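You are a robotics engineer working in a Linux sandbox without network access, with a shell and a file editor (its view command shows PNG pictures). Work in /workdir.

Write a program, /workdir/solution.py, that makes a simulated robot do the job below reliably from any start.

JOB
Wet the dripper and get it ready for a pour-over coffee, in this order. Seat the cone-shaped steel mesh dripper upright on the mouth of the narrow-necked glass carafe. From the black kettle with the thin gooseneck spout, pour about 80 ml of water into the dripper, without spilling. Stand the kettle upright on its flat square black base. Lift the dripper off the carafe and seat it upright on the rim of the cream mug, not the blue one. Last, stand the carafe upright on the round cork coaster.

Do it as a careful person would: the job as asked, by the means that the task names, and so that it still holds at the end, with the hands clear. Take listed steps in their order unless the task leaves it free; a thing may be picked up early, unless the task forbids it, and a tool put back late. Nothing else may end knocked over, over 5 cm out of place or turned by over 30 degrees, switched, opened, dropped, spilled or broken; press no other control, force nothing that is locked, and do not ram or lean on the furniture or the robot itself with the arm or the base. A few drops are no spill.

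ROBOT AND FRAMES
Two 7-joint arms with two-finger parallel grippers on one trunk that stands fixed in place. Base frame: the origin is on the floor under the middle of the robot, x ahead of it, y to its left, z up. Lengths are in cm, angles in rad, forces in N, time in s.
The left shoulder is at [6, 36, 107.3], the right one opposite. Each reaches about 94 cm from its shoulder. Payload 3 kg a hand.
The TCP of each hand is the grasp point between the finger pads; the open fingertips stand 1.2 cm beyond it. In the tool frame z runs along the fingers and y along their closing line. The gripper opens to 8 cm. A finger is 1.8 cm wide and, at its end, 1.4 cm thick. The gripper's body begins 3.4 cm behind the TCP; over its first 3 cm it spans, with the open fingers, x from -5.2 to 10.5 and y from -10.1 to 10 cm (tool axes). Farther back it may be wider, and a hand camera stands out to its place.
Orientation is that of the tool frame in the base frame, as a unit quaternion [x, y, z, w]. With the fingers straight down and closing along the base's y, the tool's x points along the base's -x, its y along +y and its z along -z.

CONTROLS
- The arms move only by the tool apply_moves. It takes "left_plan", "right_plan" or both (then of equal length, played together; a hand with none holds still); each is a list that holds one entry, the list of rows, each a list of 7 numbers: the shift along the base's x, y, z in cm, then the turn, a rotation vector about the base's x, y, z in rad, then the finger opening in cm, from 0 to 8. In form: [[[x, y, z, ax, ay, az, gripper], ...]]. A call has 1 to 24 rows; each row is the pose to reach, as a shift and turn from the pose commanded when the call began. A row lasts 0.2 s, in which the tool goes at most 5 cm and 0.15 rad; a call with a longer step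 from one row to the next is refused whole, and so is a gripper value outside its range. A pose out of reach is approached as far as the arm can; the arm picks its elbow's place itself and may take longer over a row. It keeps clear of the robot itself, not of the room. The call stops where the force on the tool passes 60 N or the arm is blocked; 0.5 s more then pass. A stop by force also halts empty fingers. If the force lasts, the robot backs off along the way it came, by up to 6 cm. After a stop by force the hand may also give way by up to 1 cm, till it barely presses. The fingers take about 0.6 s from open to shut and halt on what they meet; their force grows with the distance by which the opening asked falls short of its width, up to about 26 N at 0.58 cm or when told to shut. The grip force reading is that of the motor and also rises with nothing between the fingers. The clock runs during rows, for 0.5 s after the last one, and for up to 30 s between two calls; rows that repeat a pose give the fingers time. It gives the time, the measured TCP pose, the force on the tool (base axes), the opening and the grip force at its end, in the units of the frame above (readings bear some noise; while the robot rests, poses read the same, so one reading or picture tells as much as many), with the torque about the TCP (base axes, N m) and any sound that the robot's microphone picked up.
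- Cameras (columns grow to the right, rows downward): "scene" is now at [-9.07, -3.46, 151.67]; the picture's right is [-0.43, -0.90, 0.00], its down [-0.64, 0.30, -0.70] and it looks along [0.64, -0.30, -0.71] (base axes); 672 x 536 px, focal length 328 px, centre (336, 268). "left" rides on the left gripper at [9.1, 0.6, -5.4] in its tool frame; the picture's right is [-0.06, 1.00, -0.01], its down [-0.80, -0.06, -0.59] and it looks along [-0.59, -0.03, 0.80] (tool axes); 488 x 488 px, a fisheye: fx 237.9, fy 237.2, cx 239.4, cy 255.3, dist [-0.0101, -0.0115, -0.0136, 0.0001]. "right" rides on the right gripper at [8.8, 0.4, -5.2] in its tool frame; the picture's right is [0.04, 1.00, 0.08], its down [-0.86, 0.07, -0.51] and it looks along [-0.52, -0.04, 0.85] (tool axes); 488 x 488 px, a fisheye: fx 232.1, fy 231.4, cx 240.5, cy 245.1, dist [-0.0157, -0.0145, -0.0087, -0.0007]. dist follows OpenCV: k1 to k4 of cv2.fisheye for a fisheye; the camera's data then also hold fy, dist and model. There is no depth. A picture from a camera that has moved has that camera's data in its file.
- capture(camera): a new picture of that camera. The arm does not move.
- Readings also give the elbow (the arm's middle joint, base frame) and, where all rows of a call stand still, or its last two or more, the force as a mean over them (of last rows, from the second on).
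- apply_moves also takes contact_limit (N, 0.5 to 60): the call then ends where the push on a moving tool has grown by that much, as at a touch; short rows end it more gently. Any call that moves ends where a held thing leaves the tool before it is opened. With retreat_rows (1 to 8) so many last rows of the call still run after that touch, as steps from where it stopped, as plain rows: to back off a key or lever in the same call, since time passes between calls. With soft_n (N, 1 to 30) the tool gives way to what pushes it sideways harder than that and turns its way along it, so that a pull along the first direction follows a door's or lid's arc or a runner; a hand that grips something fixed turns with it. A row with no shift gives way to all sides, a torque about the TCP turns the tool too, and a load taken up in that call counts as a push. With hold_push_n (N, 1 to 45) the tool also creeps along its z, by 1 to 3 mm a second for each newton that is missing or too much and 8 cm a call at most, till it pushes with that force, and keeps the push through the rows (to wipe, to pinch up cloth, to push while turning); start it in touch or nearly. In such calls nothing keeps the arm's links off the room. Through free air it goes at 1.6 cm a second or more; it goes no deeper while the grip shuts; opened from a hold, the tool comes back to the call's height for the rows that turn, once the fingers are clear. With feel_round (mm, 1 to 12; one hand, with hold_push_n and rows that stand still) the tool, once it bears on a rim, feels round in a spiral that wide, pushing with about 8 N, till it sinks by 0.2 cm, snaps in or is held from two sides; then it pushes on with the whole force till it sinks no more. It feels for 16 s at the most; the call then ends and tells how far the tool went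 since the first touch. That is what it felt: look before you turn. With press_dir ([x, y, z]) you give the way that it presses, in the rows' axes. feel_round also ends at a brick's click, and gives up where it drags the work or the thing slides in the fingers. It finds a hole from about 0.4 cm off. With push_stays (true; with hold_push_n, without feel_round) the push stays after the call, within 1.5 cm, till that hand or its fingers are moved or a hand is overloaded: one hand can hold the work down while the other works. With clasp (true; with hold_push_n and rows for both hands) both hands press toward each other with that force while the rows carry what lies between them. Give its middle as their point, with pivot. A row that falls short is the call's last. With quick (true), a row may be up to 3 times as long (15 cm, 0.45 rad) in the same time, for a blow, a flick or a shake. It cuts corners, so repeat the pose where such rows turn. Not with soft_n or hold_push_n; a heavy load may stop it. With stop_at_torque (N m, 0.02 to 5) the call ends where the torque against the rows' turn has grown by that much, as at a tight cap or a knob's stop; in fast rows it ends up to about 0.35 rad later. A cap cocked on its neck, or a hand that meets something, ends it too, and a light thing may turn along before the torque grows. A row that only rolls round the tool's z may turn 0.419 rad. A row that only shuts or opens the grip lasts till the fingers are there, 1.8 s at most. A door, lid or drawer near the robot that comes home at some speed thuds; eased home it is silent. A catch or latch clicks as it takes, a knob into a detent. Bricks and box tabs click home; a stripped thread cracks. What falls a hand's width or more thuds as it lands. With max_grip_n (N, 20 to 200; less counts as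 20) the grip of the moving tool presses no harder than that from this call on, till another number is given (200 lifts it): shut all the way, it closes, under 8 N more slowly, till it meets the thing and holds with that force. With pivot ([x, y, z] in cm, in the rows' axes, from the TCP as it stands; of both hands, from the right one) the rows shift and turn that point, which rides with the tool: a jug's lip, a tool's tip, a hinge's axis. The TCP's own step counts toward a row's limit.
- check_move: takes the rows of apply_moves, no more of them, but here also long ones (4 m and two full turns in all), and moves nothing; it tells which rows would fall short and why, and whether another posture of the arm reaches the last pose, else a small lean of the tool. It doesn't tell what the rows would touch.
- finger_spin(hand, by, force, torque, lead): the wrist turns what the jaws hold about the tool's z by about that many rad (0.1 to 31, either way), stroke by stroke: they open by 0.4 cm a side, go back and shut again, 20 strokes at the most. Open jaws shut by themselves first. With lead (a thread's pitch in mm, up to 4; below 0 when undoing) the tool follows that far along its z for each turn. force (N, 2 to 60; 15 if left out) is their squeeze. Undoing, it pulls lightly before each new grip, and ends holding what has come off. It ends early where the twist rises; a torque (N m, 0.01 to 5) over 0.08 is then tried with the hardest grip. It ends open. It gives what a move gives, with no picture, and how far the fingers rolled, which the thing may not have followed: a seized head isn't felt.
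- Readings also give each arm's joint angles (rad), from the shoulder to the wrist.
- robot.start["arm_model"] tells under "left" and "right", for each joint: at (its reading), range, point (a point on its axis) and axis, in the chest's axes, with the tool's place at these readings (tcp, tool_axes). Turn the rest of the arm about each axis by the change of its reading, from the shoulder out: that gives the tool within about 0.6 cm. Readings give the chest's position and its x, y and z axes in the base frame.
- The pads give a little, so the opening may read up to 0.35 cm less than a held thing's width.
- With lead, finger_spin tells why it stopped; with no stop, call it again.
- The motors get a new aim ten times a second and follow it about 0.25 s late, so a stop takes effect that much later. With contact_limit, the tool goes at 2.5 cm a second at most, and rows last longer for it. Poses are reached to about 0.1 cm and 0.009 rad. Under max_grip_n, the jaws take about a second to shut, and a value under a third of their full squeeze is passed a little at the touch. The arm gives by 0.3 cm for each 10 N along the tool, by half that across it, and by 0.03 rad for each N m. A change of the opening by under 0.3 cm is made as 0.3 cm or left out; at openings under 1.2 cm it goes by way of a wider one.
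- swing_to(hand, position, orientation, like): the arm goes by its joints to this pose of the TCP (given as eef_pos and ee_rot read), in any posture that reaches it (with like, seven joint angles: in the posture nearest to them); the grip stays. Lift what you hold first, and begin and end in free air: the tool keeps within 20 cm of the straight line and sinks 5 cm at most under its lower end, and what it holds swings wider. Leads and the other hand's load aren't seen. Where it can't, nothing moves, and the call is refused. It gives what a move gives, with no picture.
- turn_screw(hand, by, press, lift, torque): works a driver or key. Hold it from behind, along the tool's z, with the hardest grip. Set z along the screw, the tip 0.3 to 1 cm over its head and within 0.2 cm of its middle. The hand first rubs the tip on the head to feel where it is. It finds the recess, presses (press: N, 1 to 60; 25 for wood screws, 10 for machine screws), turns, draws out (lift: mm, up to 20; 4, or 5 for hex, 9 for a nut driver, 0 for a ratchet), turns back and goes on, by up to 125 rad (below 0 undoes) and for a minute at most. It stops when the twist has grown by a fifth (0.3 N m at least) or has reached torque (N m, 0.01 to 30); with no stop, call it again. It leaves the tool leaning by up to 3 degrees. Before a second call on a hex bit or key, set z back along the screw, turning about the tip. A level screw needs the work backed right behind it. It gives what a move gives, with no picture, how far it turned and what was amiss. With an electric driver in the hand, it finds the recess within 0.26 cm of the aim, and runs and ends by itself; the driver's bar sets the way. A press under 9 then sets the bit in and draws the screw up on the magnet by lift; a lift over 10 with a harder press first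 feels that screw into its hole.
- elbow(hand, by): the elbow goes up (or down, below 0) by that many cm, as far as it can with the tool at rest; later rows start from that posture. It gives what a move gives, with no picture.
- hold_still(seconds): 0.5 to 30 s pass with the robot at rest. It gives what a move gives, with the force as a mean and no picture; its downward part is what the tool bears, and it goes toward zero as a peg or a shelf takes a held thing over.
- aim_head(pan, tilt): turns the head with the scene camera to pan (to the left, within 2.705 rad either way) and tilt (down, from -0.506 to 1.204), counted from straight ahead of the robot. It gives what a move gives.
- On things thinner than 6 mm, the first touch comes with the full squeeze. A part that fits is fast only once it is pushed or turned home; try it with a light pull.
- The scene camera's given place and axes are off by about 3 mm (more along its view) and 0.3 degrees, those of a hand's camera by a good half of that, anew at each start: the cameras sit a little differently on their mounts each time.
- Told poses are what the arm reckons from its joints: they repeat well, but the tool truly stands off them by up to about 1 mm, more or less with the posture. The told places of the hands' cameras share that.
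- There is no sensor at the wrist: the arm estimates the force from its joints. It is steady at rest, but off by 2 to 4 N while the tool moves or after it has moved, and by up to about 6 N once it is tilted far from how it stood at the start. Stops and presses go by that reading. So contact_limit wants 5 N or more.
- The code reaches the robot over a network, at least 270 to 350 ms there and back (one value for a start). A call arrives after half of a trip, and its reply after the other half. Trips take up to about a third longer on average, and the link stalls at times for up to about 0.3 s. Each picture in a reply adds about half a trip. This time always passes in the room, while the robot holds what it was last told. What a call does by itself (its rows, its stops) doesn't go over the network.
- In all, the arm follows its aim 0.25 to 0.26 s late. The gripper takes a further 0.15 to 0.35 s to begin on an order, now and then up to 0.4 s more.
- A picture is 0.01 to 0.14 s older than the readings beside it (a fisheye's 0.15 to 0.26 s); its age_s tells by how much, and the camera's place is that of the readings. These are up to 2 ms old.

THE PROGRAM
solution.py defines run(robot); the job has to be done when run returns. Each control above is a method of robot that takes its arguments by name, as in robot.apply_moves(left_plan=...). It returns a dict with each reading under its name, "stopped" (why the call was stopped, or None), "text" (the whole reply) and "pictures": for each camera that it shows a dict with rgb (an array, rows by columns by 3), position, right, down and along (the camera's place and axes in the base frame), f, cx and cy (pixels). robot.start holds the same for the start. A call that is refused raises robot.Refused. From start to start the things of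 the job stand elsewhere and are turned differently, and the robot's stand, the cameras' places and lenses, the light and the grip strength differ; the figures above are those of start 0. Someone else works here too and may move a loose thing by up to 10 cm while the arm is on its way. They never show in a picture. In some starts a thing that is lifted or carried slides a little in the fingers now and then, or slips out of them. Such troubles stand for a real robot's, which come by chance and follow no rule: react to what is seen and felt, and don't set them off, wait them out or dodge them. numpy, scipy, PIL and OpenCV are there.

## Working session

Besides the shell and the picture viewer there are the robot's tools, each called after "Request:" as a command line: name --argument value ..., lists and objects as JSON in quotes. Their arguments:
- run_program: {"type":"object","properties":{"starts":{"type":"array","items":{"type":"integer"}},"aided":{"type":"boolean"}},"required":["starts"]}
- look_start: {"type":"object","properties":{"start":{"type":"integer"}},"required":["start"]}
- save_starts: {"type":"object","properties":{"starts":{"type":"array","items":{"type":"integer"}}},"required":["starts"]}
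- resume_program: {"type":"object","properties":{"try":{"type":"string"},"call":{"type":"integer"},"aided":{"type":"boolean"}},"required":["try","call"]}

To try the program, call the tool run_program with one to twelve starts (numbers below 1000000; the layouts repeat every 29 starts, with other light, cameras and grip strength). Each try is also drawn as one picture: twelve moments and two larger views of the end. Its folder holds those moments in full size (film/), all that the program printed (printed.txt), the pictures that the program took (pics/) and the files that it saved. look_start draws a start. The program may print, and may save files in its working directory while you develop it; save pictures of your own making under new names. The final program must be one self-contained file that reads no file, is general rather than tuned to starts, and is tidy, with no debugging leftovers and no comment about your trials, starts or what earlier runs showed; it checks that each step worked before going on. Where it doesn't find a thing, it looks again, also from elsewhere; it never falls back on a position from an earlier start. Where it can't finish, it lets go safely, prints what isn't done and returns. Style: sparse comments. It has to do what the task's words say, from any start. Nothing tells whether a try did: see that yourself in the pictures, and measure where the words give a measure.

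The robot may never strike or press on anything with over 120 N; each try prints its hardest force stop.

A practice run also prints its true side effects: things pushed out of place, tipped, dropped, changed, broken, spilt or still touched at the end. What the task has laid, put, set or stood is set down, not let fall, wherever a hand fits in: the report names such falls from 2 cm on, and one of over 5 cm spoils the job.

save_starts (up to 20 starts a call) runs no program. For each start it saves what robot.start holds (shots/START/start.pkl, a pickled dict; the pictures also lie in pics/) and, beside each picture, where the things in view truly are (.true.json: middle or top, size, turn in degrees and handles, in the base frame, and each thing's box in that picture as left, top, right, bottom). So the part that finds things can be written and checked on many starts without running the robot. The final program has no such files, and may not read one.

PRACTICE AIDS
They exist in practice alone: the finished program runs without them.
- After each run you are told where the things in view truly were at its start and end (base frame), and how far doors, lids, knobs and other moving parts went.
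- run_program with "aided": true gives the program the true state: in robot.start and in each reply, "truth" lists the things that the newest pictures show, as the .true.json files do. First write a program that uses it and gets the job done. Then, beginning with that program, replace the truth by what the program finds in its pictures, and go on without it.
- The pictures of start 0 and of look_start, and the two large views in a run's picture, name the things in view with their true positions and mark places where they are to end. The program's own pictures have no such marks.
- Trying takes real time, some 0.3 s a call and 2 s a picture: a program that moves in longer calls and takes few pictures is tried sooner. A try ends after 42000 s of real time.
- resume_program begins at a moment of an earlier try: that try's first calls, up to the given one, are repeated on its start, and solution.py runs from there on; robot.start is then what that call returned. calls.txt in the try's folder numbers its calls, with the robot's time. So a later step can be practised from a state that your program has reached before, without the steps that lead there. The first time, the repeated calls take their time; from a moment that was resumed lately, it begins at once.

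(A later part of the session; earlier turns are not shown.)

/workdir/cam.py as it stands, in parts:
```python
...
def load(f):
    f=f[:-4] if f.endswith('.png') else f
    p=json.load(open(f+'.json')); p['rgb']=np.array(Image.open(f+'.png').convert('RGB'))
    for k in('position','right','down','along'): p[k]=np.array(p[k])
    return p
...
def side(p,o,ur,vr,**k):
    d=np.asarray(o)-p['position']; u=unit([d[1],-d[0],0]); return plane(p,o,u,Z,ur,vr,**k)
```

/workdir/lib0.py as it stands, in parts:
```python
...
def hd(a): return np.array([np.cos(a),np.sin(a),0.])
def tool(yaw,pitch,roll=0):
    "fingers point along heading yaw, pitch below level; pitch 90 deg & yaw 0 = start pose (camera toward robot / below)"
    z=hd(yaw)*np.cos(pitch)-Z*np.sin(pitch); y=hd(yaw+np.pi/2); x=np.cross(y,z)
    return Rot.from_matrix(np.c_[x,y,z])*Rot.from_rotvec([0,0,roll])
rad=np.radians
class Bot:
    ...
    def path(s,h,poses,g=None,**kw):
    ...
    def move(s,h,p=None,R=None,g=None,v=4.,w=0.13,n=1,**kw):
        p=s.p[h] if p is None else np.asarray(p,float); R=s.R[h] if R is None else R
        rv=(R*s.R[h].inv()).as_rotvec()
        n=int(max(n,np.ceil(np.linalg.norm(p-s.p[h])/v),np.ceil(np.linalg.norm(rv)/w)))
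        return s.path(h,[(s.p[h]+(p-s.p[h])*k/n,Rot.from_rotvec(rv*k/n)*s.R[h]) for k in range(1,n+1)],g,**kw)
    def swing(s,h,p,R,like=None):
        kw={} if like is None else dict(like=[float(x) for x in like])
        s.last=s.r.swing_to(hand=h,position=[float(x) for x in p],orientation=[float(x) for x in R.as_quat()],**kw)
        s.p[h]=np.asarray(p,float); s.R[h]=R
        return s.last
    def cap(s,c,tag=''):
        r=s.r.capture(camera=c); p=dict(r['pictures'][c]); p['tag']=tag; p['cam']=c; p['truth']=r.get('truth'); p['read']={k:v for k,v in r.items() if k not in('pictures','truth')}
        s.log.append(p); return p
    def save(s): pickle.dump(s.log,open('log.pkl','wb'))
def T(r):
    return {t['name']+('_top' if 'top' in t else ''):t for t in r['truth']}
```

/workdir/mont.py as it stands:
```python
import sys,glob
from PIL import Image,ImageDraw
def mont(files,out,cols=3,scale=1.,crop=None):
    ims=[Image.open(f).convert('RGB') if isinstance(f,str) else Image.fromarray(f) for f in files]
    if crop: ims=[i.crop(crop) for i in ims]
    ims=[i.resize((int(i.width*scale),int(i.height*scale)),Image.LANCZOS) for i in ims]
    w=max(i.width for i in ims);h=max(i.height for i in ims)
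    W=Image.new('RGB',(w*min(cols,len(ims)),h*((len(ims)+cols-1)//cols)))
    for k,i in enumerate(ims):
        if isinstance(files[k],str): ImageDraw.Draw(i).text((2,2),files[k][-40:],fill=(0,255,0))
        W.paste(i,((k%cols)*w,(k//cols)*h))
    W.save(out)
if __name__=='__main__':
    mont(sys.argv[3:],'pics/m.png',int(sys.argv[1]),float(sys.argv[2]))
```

Request:
run_program --starts '[0]' --aided true

```text
start 0: the program ran to its end; ended at 33 s after 22 calls; force stops 0; side effects: kettle is still touched; picture: runs/007_start0/film.png
truly, at the start (base frame, cm): mesh coffee dripper middle [47.4, 3.0, 81.1], turned -109.0 degrees; carafe mouth top [57.2, -35.2, 95.0], turned -82.0 degrees; gooseneck kettle middle [64.9, -61.0, 84.8], turned -139.0 degrees; kettle base top [87.9, -62.9, 80.0], turned -88.0 degrees; cream mug rim top [53.7, -21.4, 87.2], turned 1.0 degrees; glass carafe middle [57.2, -35.2, 86.2], turned -82.0 degrees; coaster top [43.2, -25.3, 78.1], turned -94.0 degrees; press lever middle [72.6, -9.2, 102.8], turned to -0.0 degrees (shut 0.0, open 110.0); press piston middle [75.7, -2.4, 95.1], slid to -0.0 (shut -0.1, open 8.9); brew cylinder middle [75.6, -2.8, 93.7], turned -114.0 degrees; filter basket middle [74.7, -0.3, 89.4], turned 117.0 degrees; coaster middle [43.2, -25.3, 77.8], turned -94.0 degrees; coffee tamper middle [50.0, -53.5, 80.1], turned -88.0 degrees; mug middle [54.4, -23.2, 82.3], turned -69.0 degrees; tamping mat middle [48.4, -52.0, 77.6], turned -98.0 degrees; long spoon middle [48.4, -46.1, 78.1], turned -48.0 degrees
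truly, at the end (base frame, cm): mesh coffee dripper middle [47.4, 3.0, 81.1], turned -109.0 degrees; carafe mouth top [57.2, -35.2, 95.0], turned -82.0 degrees; gooseneck kettle middle [65.8, -60.2, 106.3], turned -139.0 degrees; kettle base top [87.9, -62.9, 80.0], turned -88.0 degrees; cream mug rim top [53.7, -21.4, 87.2], turned 1.0 degrees; glass carafe middle [57.2, -35.2, 86.2], turned -82.0 degrees; coaster top [43.2, -25.3, 78.1], turned -94.0 degrees; kettle lid middle [63.3, -62.3, 114.3], turned -139.0 degrees; plastic beaker middle [54.4, -76.9, 80.9], turned -55.0 degrees; mug middle [54.4, -23.2, 82.3], turned -69.0 degrees; jar lid middle [51.9, -90.4, 89.5], turned -95.0 degrees; press lever middle [72.6, -9.2, 102.8], turned to -0.0 degrees (shut 0.0, open 110.0); white cup lid middle [63.0, -85.0, 83.1], turned -77.0 degrees; coffee leveller middle [47.2, -58.2, 79.6], turned -88.0 degrees; tin lid middle [64.4, -84.7, 81.9], turned -77.0 degrees; coaster middle [43.2, -25.3, 77.8], turned -94.0 degrees
truly, parts that move: press lever turns from 0 (shut) to 110 (open) degrees: -0 at the start, -0 to -0 on the way, -0 at the end; press piston slides from -1 (shut) to 89 (open) mm: -0 at the start, -0 to -0 on the way, -0 at the end
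at 6.6 F [-0.7  1.3 -1.8] My 0.26 w 5.0 [-8.17 -0.06  6.26] 0 -139.0
shut 9.6 F [-1.   1.6 -0.6] My 0.29 w 0.0 [-8.16 -0.05  6.26] 0 -139.0
up0 11.7 F [ 3.6  2.2 -5.6] My 0.25 w 0.0 [-7.58 -0.01  7.09] 1 -139.0
up1 13.7 F [  1.8   0.  -12.5] My 0.82 w 0.0 [-7.36 -0.05  7.36] 1 -139.0
up2 15.7 F [  0.1   0.  -11.8] My 0.75 w 0.0 [-7.34 -0.01  7.42] 4 -139.0
up3 17.8 F [ -0.2  -1.1 -11.8] My 0.59 w 0.0 [-7.28  0.    7.43] 8 -139.0
up4 19.9 F [ -1.    0.1 -11.5] My 0.73 w 0.0 [-7.41 -0.01  7.43] 12 -139.0
air 23.8 F [  0.   -3.3 -10.4] My 0.81 w 0.0 [-7.33  0.03  7.41] 13 -139.0
{'name': 'gooseneck kettle', 'centre': [65.8, -60.2, 96.2], 'size': [30.7, 15.3, 14.7], 'yaw': -139.0, 'tilt': 13, 'foot_top_z': [85.6, 106.8], 'handles': [[55.6, -69.1, 94.6]]}
air 27.9 F [  0.9  -0.3 -11.4] My 0.83 w 0.0 [-7.33 -0.08  7.36] 13 -139.0
```

```bash
cd /workdir; cat >> lib0.py <<'E'
def about(b,h,c,rv,shift=(0,0,0),n=None,**kw):
    n=n or int(max(1,np.ceil(np.linalg.norm(rv)/0.03)))
    return b.path(h,[(c+Rot.from_rotvec(rv*k/n).apply(b.p[h]-c)+np.array(shift)*k/n,Rot.from_rotvec(rv*k/n)*b.R[h]) for k in range(1,n+1)],**kw)
def pinch(az,sgn=1):
    "rim pinch at azimuth az"
    a=rad(26); z=-hd(az)*np.sin(a)-Z*np.cos(a); x=sgn*hd(az+np.pi/2)
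    return Rot.from_matrix(np.c_[x,np.cross(z,x),z])
E
cat > body.py <<'E'
def run(robot):
    b=Bot(robot); t=T(robot.start); k=t['gooseneck kettle']; c=np.array(t['carafe mouth_top']['top']); d=t['mesh coffee dripper']
    s=k['size'][0]/30.7; ky=rad(k['yaw'])+np.pi; z0=k['foot_top_z'][0]
    b.move('left',[35,35,120])
    do=np.array(d['centre'])-1.8*s*hd(rad(d['yaw'])); do[2]=z0
    az=rad(200); R=pinch(az); a=R.apply(Z); off=hd(az)*5.4*s+Z*7.3*s+1.2*a
    b.move('right',do+off-8*a+5*Z,R,3); b.cap('right'); print(b.last['right_joint angles'])
    b.move('right',do+off-4*a)
    b.move('right',do+off,v=.5,contact_limit=8); b.cap('right')
    r=b.move('right',g=0,n=5); print('w',r['right_gripper_width'],T(b.cap('right'))['mesh coffee dripper'])
    r=b.move('right',do+off+24*Z,v=2); print(r['right_wrist_force'],T(b.cap('right'))['mesh coffee dripper'])
    r=b.move('right',c+off+6*Z,v=3); print(r['right_joint angles'],T(b.cap('right'))['mesh coffee dripper'])
    r=b.move('right',c+off+0.05*Z,v=.5); print(r['right_wrist_force'],T(b.cap('right'))['mesh coffee dripper'])
    b.move('right',g=3,n=4); b.move('right',c+off-5*a,v=1); b.move('right',c+off-5*a+5*Z);print(T(b.cap('right'))['mesh coffee dripper'])
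    o=np.array(k['centre'])-1.4*s*hd(ky); o[2]=z0
    R=tool(ky,rad(78)); a=R.apply(Z); P=o+s*(-7.9*hd(ky)+13.45*Z)-1.7*Z; Y=hd(ky+np.pi/2)
    b.move('right',P-7*a+12*Z,R,5)
    b.move('right',P-7*a,R,5)
    b.move('right',P,v=.5,contact_limit=8)
    b.move('right',g=0,n=5)
    about(b,'right',b.p['right']+Z,-Y*rad(7),(0,0,1.2))
    b.move('right',b.p['right']+14*Z,v=1); k=T(b.cap('right'))['gooseneck kettle']; print(k)
    tip=np.array(k['centre'])+s*(14.7*hd(ky)+6.4*Z)
    print('tip in tool',b.R['right'].inv().apply(tip-b.p['right']))
    py=rad(70); Y=hd(py+np.pi/2)
    goal=c+(7.4*s+3)*Z-2.8*hd(py)
    about(b,'right',tip,Z*(py-ky),goal-6*hd(py)-tip,n=20)
    about(b,'right',tip,Z*0,6*hd(py),n=8); tip=goal
    ly=rad(-40); r=b.swing('left',[c[0]-20*np.cos(ly),c[1]-20*np.sin(ly),z0+25],tool(ly,rad(35)))
    b.move('left',b.p['left']-9*Z); print(b.last['text'])
    b.cap('left','base'); b.cap('scene')
    about(b,'right',tip,Y*rad(10),hd(py)); tip=tip+hd(py)
    for i in range(18):
        r=about(b,'right',tip,Y*rad(2)); p=b.cap('left',str(12+2*i)); t=T(p)
        print(12+2*i,r['t'],r['right_wrist_force'],{a:v for a,v in t['gooseneck kettle'].items() if a in('centre','tilt')},[x for x in r if 'sound' in x or 'hear' in x])
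    print(t['glass carafe'],t['gooseneck kettle'],r['text'])
    about(b,'right',tip,-Y*rad(36)); b.cap('left','end'); b.r.hold_still(seconds=10); b.cap('left','end2'); b.cap('scene')
    b.save()
E
cat lib0.py body.py > solution.py
```

```text
(no output)
```

Request:
run_program --starts '[0]' --aided true

```text
start 0: the program ran to its end; ended at 118 s after 73 calls; force stops 0; side effects: kettle is still touched; picture: runs/008_start0/film.png
truly, at the start (base frame, cm): mesh coffee dripper middle [47.4, 3.0, 81.1], turned -109.0 degrees; carafe mouth top [57.2, -35.2, 95.0], turned -82.0 degrees; gooseneck kettle middle [64.9, -61.0, 84.8], turned -139.0 degrees; kettle base top [87.9, -62.9, 80.0], turned -88.0 degrees; cream mug rim top [53.7, -21.4, 87.2], turned 1.0 degrees; glass carafe middle [57.2, -35.2, 86.2], turned -82.0 degrees; coaster top [43.2, -25.3, 78.1], turned -94.0 degrees; press lever middle [72.6, -9.2, 102.8], turned to -0.0 degrees (shut 0.0, open 110.0); press piston middle [75.7, -2.4, 95.1], slid to -0.0 (shut -0.1, open 8.9); brew cylinder middle [75.6, -2.8, 93.7], turned -114.0 degrees; filter basket middle [74.7, -0.3, 89.4], turned 117.0 degrees; coaster middle [43.2, -25.3, 77.8], turned -94.0 degrees; coffee tamper middle [50.0, -53.5, 80.1], turned -88.0 degrees; mug middle [54.4, -23.2, 82.3], turned -69.0 degrees; tamping mat middle [48.4, -52.0, 77.6], turned -98.0 degrees; long spoon middle [48.4, -46.1, 78.1], turned -48.0 degrees
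truly, at the end (base frame, cm): mesh coffee dripper middle [57.2, -36.0, 98.7], turned -103.0 degrees; carafe mouth top [57.2, -35.2, 95.0], turned -82.0 degrees; gooseneck kettle middle [51.3, -51.5, 101.7], turned -110.0 degrees; kettle base top [87.9, -62.9, 80.0], turned -88.0 degrees; cream mug rim top [53.7, -21.4, 87.2], turned 1.0 degrees; glass carafe middle [57.2, -35.2, 86.2], turned -82.0 degrees; coaster top [43.2, -25.3, 78.1], turned -94.0 degrees; kettle lid middle [51.3, -51.4, 110.4], turned -110.0 degrees; coaster middle [43.2, -25.3, 77.8], turned -94.0 degrees; mug middle [54.4, -23.2, 82.3], turned -69.0 degrees; coffee leveller middle [47.2, -58.2, 79.6], turned -88.0 degrees; coffee tamper middle [50.0, -53.5, 80.1], turned -88.0 degrees; tamping mat middle [48.4, -52.0, 77.6], turned -98.0 degrees; used tissue middle [43.4, -68.3, 78.3], its own corners [[50.3, -68.5, 77.8], [43.1, -63.3, 78.3], [36.6, -67.8, 77.5], [43.5, -72.9, 78.8]], 70% lying open; long spoon middle [48.4, -46.1, 78.1], turned -48.0 degrees; plastic beaker middle [54.4, -76.9, 80.9], turned -55.0 degrees
truly, parts that move: press lever turns from 0 (shut) to 110 (open) degrees: -0 at the start, -0 to -0 on the way, -0 at the end; press piston slides from -1 (shut) to 89 (open) mm: -0 at the start, -0 to -0 on the way, -0 at the end
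0.44, 0.789]
12 68.3 [-1.9, 1.1, -12.0] {'centre': [51.2, -51.7, 102.3], 'tilt': 13} []
14 70.1 [-1.4, 1.1, -11.6] {'centre': [51.1, -51.7, 102.8], 'tilt': 15} []
16 71.9 [-0.2, 0.1, -11.8] {'centre': [51.1, -51.8, 103.4], 'tilt': 17} []
18 73.8 [0.3, 3.4, -13.0] {'centre': [51.1, -51.9, 104.0], 'tilt': 18} []
20 75.6 [-0.1, 2.0, -12.5] {'centre': [51.1, -51.9, 104.5], 'tilt': 20} []
22 77.4 [0.1, 2.5, -12.7] {'centre': [51.1, -51.9, 105.1], 'tilt': 22} []
24 79.2 [0.6, 2.0, -12.5] {'centre': [51.1, -51.9, 105.6], 'tilt': 25} []
26 81.1 [-1.3, 1.4, -13.6] {'centre': [51.1, -51.9, 106.2], 'tilt': 27} []
28 82.9 [-0.3, 1.3, -11.3] {'centre': [51.2, -51.8, 106.8], 'tilt': 29} []
30 84.9 [-0.2, 2.9, -11.0] {'centre': [51.2, -51.8, 107.3], 'tilt': 30} []
32 86.7 [0.7, 1.7, -12.9] {'centre': [51.1, -51.7, 107.8], 'tilt': 33} []
34 88.5 [0.3, 1.3, -10.9] {'centre': [51.2, -51.6, 108.4], 'tilt': 35} []
36 90.3 [-1.6, 1.4, -10.7] {'centre': [51.3, -51.5, 108.9], 'tilt': 36} []
38 92.1 [0.2, 1.1, -11.0] {'centre': [51.3, -51.4, 109.4], 'tilt': 38} []
40 93.9 [-1.1, 0.8, -10.4] {'centre': [51.4, -51.2, 110.0], 'tilt': 40} []
42 95.7 [-0.8, 0.5, -9.3] {'centre': [51.4, -51.1, 110.6], 'tilt': 42} []
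44 97.5 [-0.4, 0.0, -10.3] {'centre': [51.5, -50.8, 111.1], 'tilt': 44} []
46 99.3 [-0.8, 1.3, -11.7] {'centre': [51.6, -50.6, 111.6], 'tilt': 46} []
{'name': 'glass carafe', 'centre': [57.2, -35.2, 86.2], 'size': [8.4, 8.2, 17.6], 'yaw': -82.0, 'tilt': 0, 'foot_top_z': [77.4, 95.0]} {'name': 'gooseneck kettle', 'centre': [51.6, -50.6, 111.6], 'size': [30.7, 15.3, 14.7], 'yaw': -110.0, 'tilt': 46, 'foot_top_z': [95.4, 127.8], 'handles': [[48.6, -58.5, 122.3]]} t: 99.3
left_eef_pos: [41.89, -22.27, 93.39]
left_ee_rot: [0.303, 0.833, -0.159, 0.435]
left_wrist_force: [1.4, -3.5, 0.8]
left_torque: [0.29, -0.08, 0.2]
left_gripper_width: 7.99
left_grip_force: 0.1
left_joint angles: [1.648, 0.651, -0.534, 2.138, 0.49, -0.447, 0.11]
left_elbow: [8.32, 10.91, 128.11]
right_eef_pos: [50.38, -53.67, 121.38]
right_ee_rot: [-0.558, 0.797, -0.131, -0.189]
right_wrist_force: [-0.8, 1.3, -11.7]
right_torque: [-0.43, -0.2, -0.11]
right_gripper_width: 0.0
right_grip_force: 19.9
right_joint angles: [-0.052, -0.246, -0.124, 2.002, -0.489, 1.485, -1.325]
right_elbow: [6.2, -37.01, 139.9]
right joints allow a turn about the tool's z of: [3.491, -2.269]
chest position: [-0.0, 0.01, 107.3]
chest axes: [[1.0, 0.0, -0.0002], [0.0, 1.0, 0.0002], [0.0002, -0.0002, 1.0]]
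head pan, tilt: [-0.44, 0.789]
```

```bash
cd /workdir; head -9 runs/008_start0/printed.txt | sed "s/'size.*'yaw/yaw/; s/, 'handles.*//"; python3 - <<'E'
from cam import *
from mont import mont
L=pickle.load(open('runs/008_start0/log.pkl','rb'))
P={p['tag']:p for p in L if p['cam']=='left'}
mont([side(P[k],[57.2,-35.2,77.4],(-7,8),(-4,32),ppc=16,grid=False) for k in ['base','24','28','32','34','36','38','40','42','44','46','end']],'pics/m.png',6)
E
```

```text
[0.332, -0.037, 0.473, 2.555, -0.707, 0.272, -0.459]
w 0.49 {'name': 'mesh coffee dripper', 'centre': [47.4, 3.2, 81.2], yaw': -107.0, 'tilt': 1, 'foot_top_z': [77.4, 85.1]
[0.8, 1.8, -3.4] {'name': 'mesh coffee dripper', 'centre': [47.3, 3.1, 105.0], yaw': -106.0, 'tilt': 3, 'foot_top_z': [100.8, 109.1]
[0.321, -0.447, -0.375, 2.651, 0.026, 0.489, -1.995] {'name': 'mesh coffee dripper', 'centre': [56.6, -36.8, 104.6], yaw': -106.0, 'tilt': 3, 'foot_top_z': [100.4, 108.8]
[-2.4, 3.3, 3.2] {'name': 'mesh coffee dripper', 'centre': [56.6, -36.8, 98.9], yaw': -107.0, 'tilt': 2, 'foot_top_z': [94.9, 102.9]
{'name': 'mesh coffee dripper', 'centre': [56.6, -36.7, 98.7], yaw': -107.0, 'tilt': 0, 'foot_top_z': [95.0, 102.4]
{'name': 'gooseneck kettle', 'centre': [65.0, -61.0, 99.7], yaw': -139.0, 'tilt': 1, 'foot_top_z': [92.2, 107.2]
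tip in tool [-23.21589281  -0.0656059    6.15092012]
t: 63.8
```

View /workdir/pics/m.png

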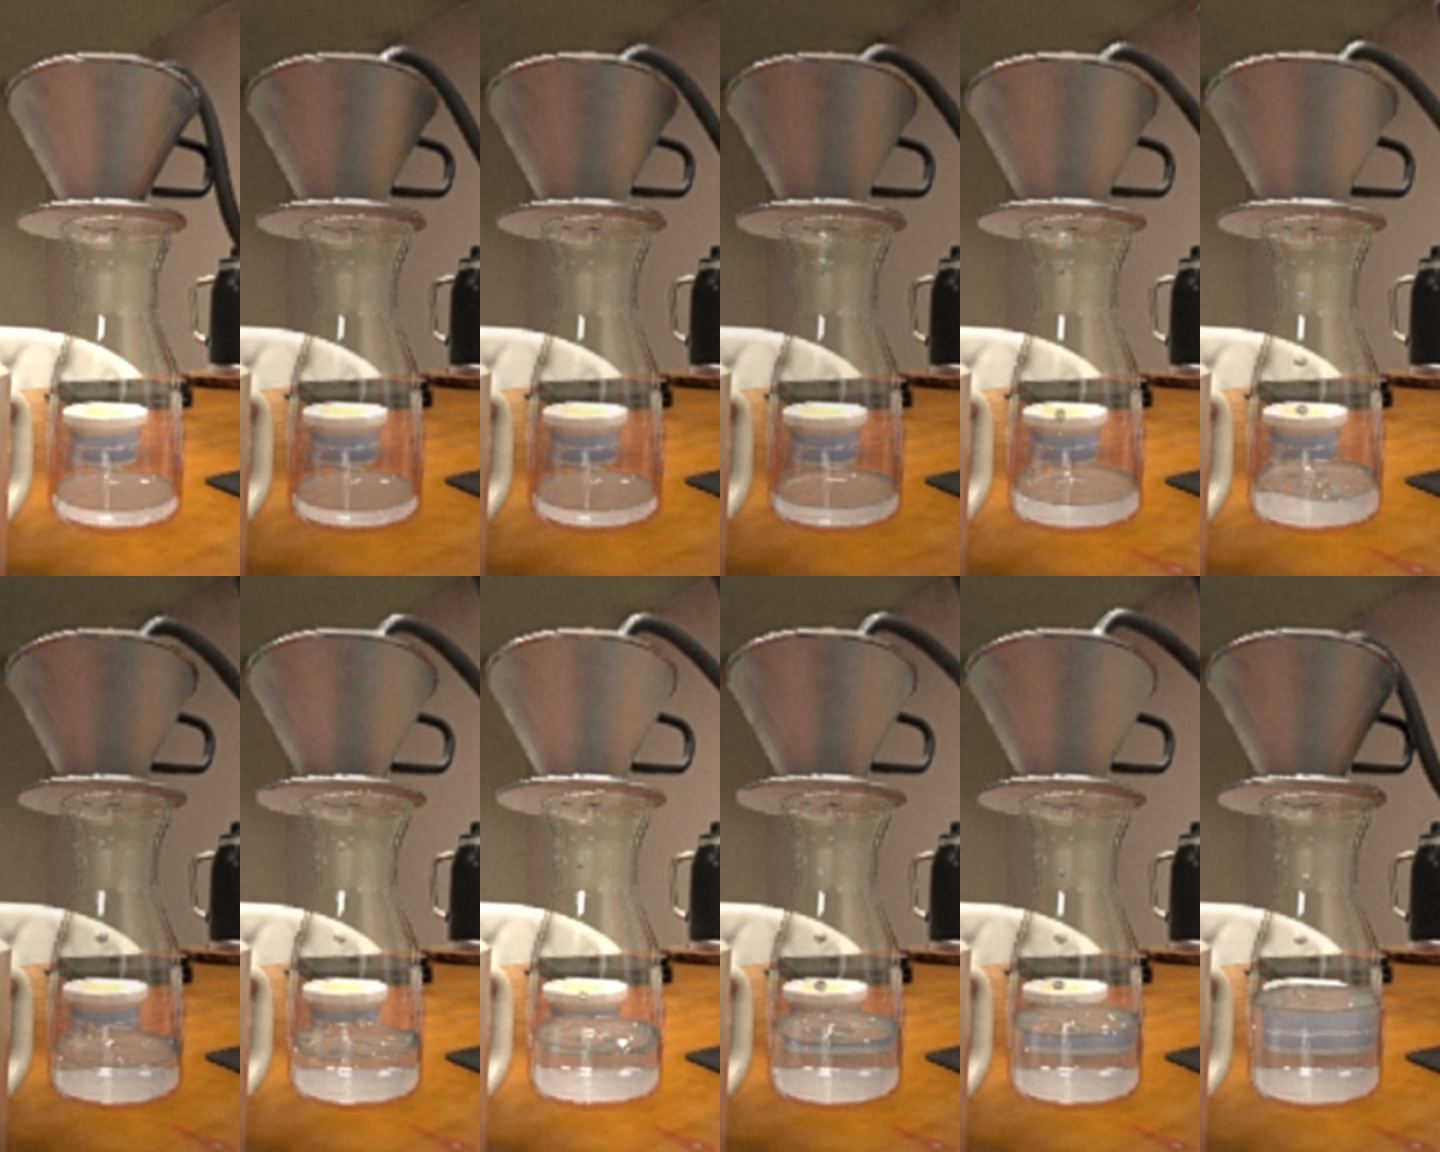

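```bash
cd /workdir; tail -8 runs/008_start0/calls.txt; python3 - <<'E'
from cam import *
from mont import mont
L=pickle.load(open('runs/008_start0/log.pkl','rb'))
P={p['tag']:p for p in L if p['cam']=='left'}
print(P['base']['position'])
K=['28','30','32','34','36','38','40','42','44','46','end','end2']
f=lambda k,g=False:side(P[k],[57.2,-35.2,77.4],(-5,5),(-3,10),ppc=22,grid=g)
B=f('24').astype(float)
mont([np.clip(128+3*(f(k)-B),0,255).astype(np.uint8) for k in K]+[f(k,True) for k in ['28','36','38','40','end','end2']],'pics/m.png',6)
E
```

```text
66 97.9 s capture
67 99.3 s apply_moves
68 99.7 s capture
69 104.9 s apply_moves
70 105.3 s capture
71 116.3 s hold_still
72 116.7 s capture
73 117.2 s capture
[ 34.82 -15.77  89.14]
```

View /workdir/pics/m.png

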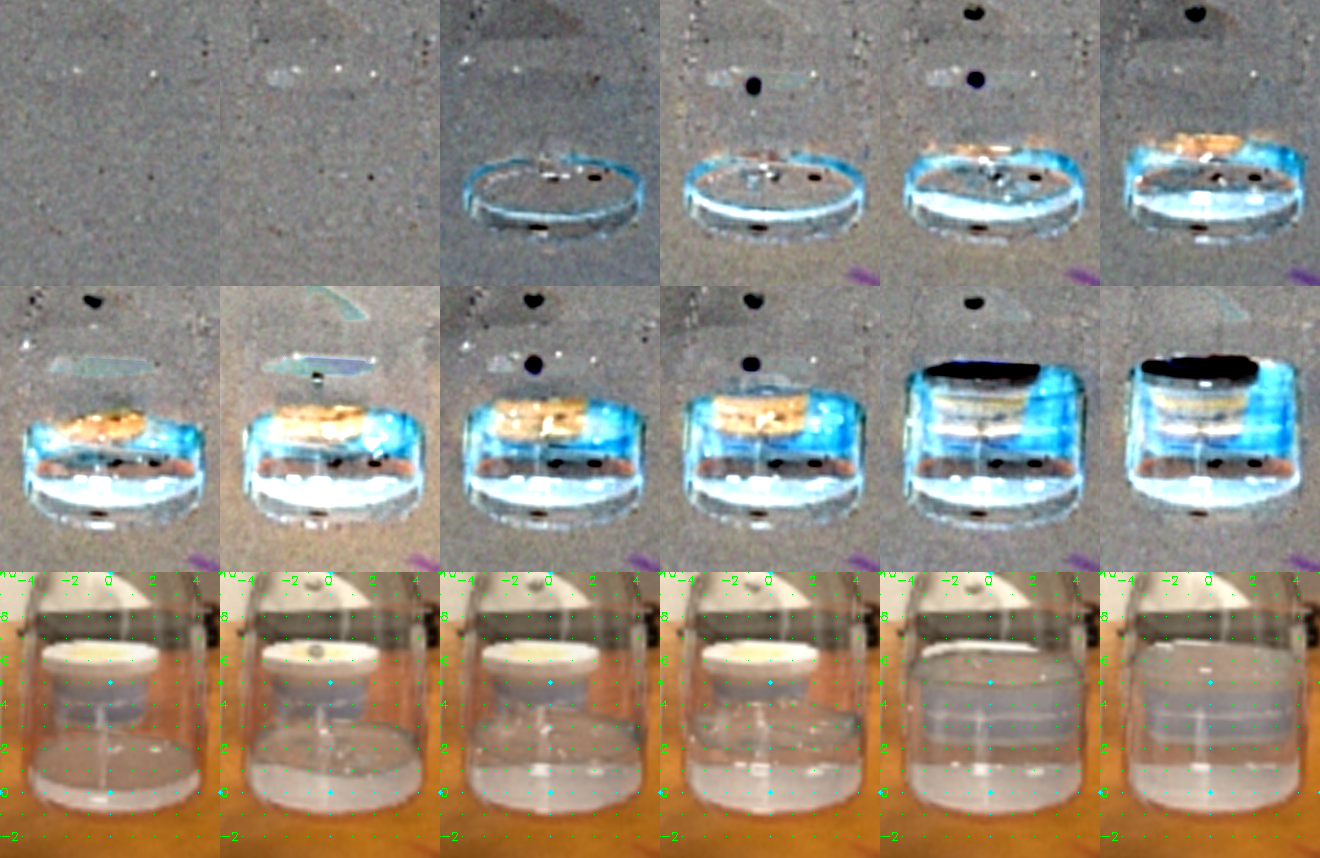

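```bash
cd /workdir; python3 - <<'E'
from cam import *
from mont import mont
L=pickle.load(open('runs/008_start0/log.pkl','rb'))
R=[p for p in L if p['cam']=='right']; print(len(R))
P={p['tag']:p for p in L if p['cam']=='left'}
mont([R[i]['rgb'] for i in (1,4,5,7)]+[P['40']['rgb'],L[-1]['rgb'][:488,100:588]],'pics/m.png',3)
E
```

```text
8
```

View /workdir/pics/m.png

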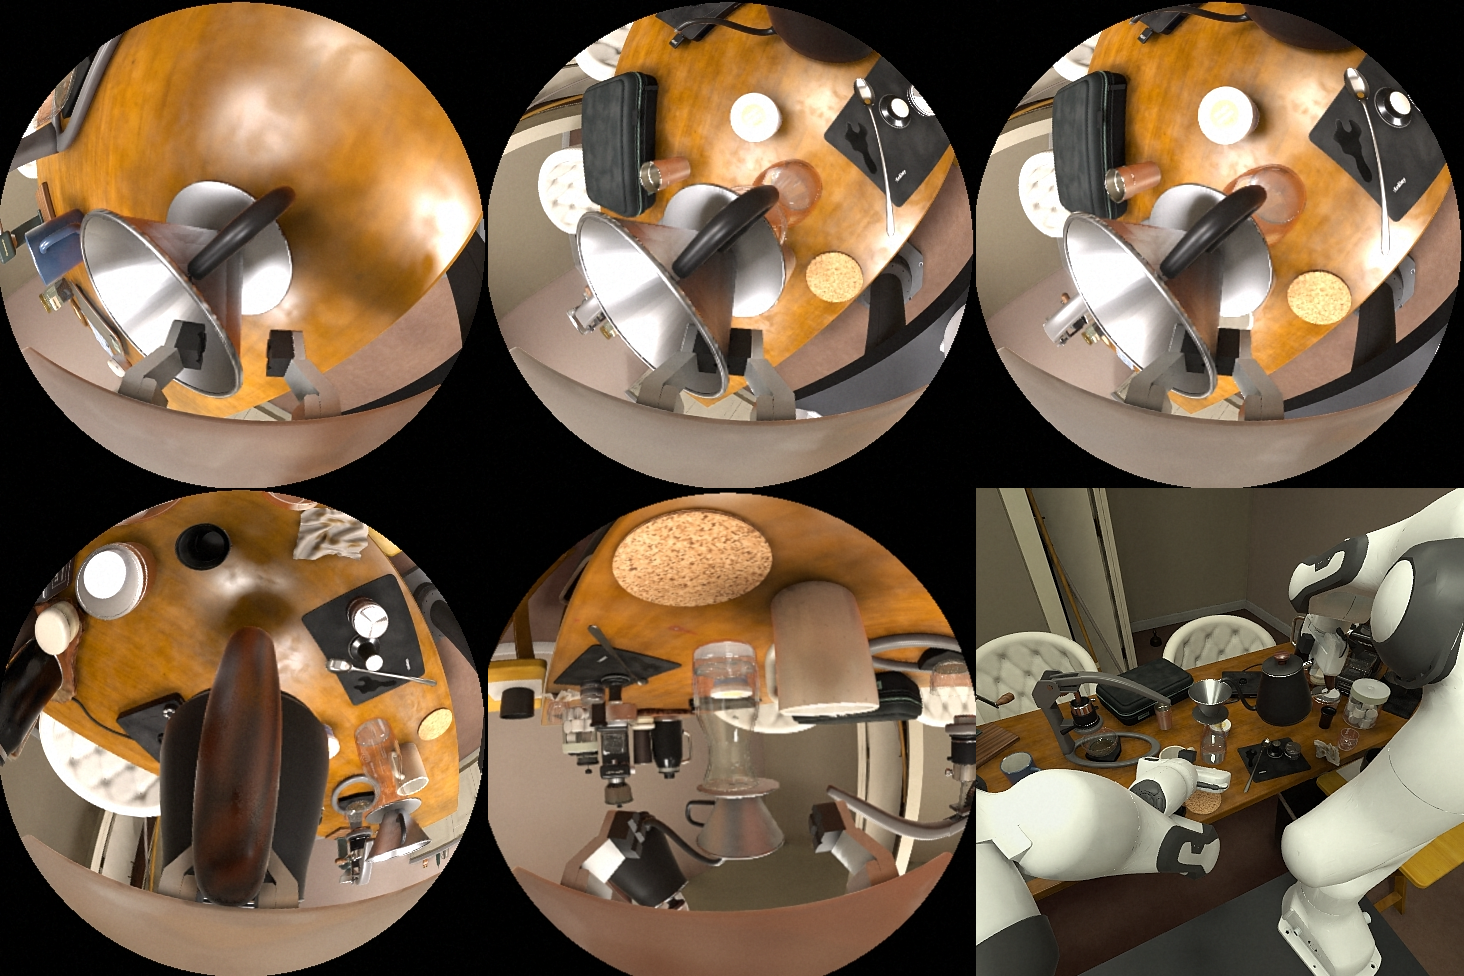

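```bash
cd /workdir; cat > body.py <<'E'
def run(robot):
    b=Bot(robot); t=T(robot.start); k=t['gooseneck kettle']; d=t['mesh coffee dripper']; z0=k['foot_top_z'][0]
    D=tool(0,rad(90))
    b.move('left',b.p['left']*[1,1,0]+[0,0,122]); b.move('left',[32,50,122])
    b.move('right',b.p['right']*[1,1,0]+[0,0,118])
    for y in (-62,-38,-14,10):
        b.move('right',[42,y,118],D); b.cap('right','survey')
    for x,y in ((54,4),(58,-20),(62,-42),(66,-62)):
        b.move('right',[x,y,z0+34],D); b.cap('right','survey')
    for n,c in [('base',t['kettle base_top']['top']),('kettle',k['centre']),('carafe',t['carafe mouth_top']['top']),('mug',t['cream mug rim_top']['top']),('coaster',t['coaster_top']['top']),('dripper',d['centre'])]:
        for dy in (-7,7):
            b.move('right',[c[0]+(-14 if n=='base' else 2),c[1]+dy,z0+31],D); b.cap('right',n)
    b.save()
E
cat lib0.py body.py > solution.py
```

```text
(no output)
```

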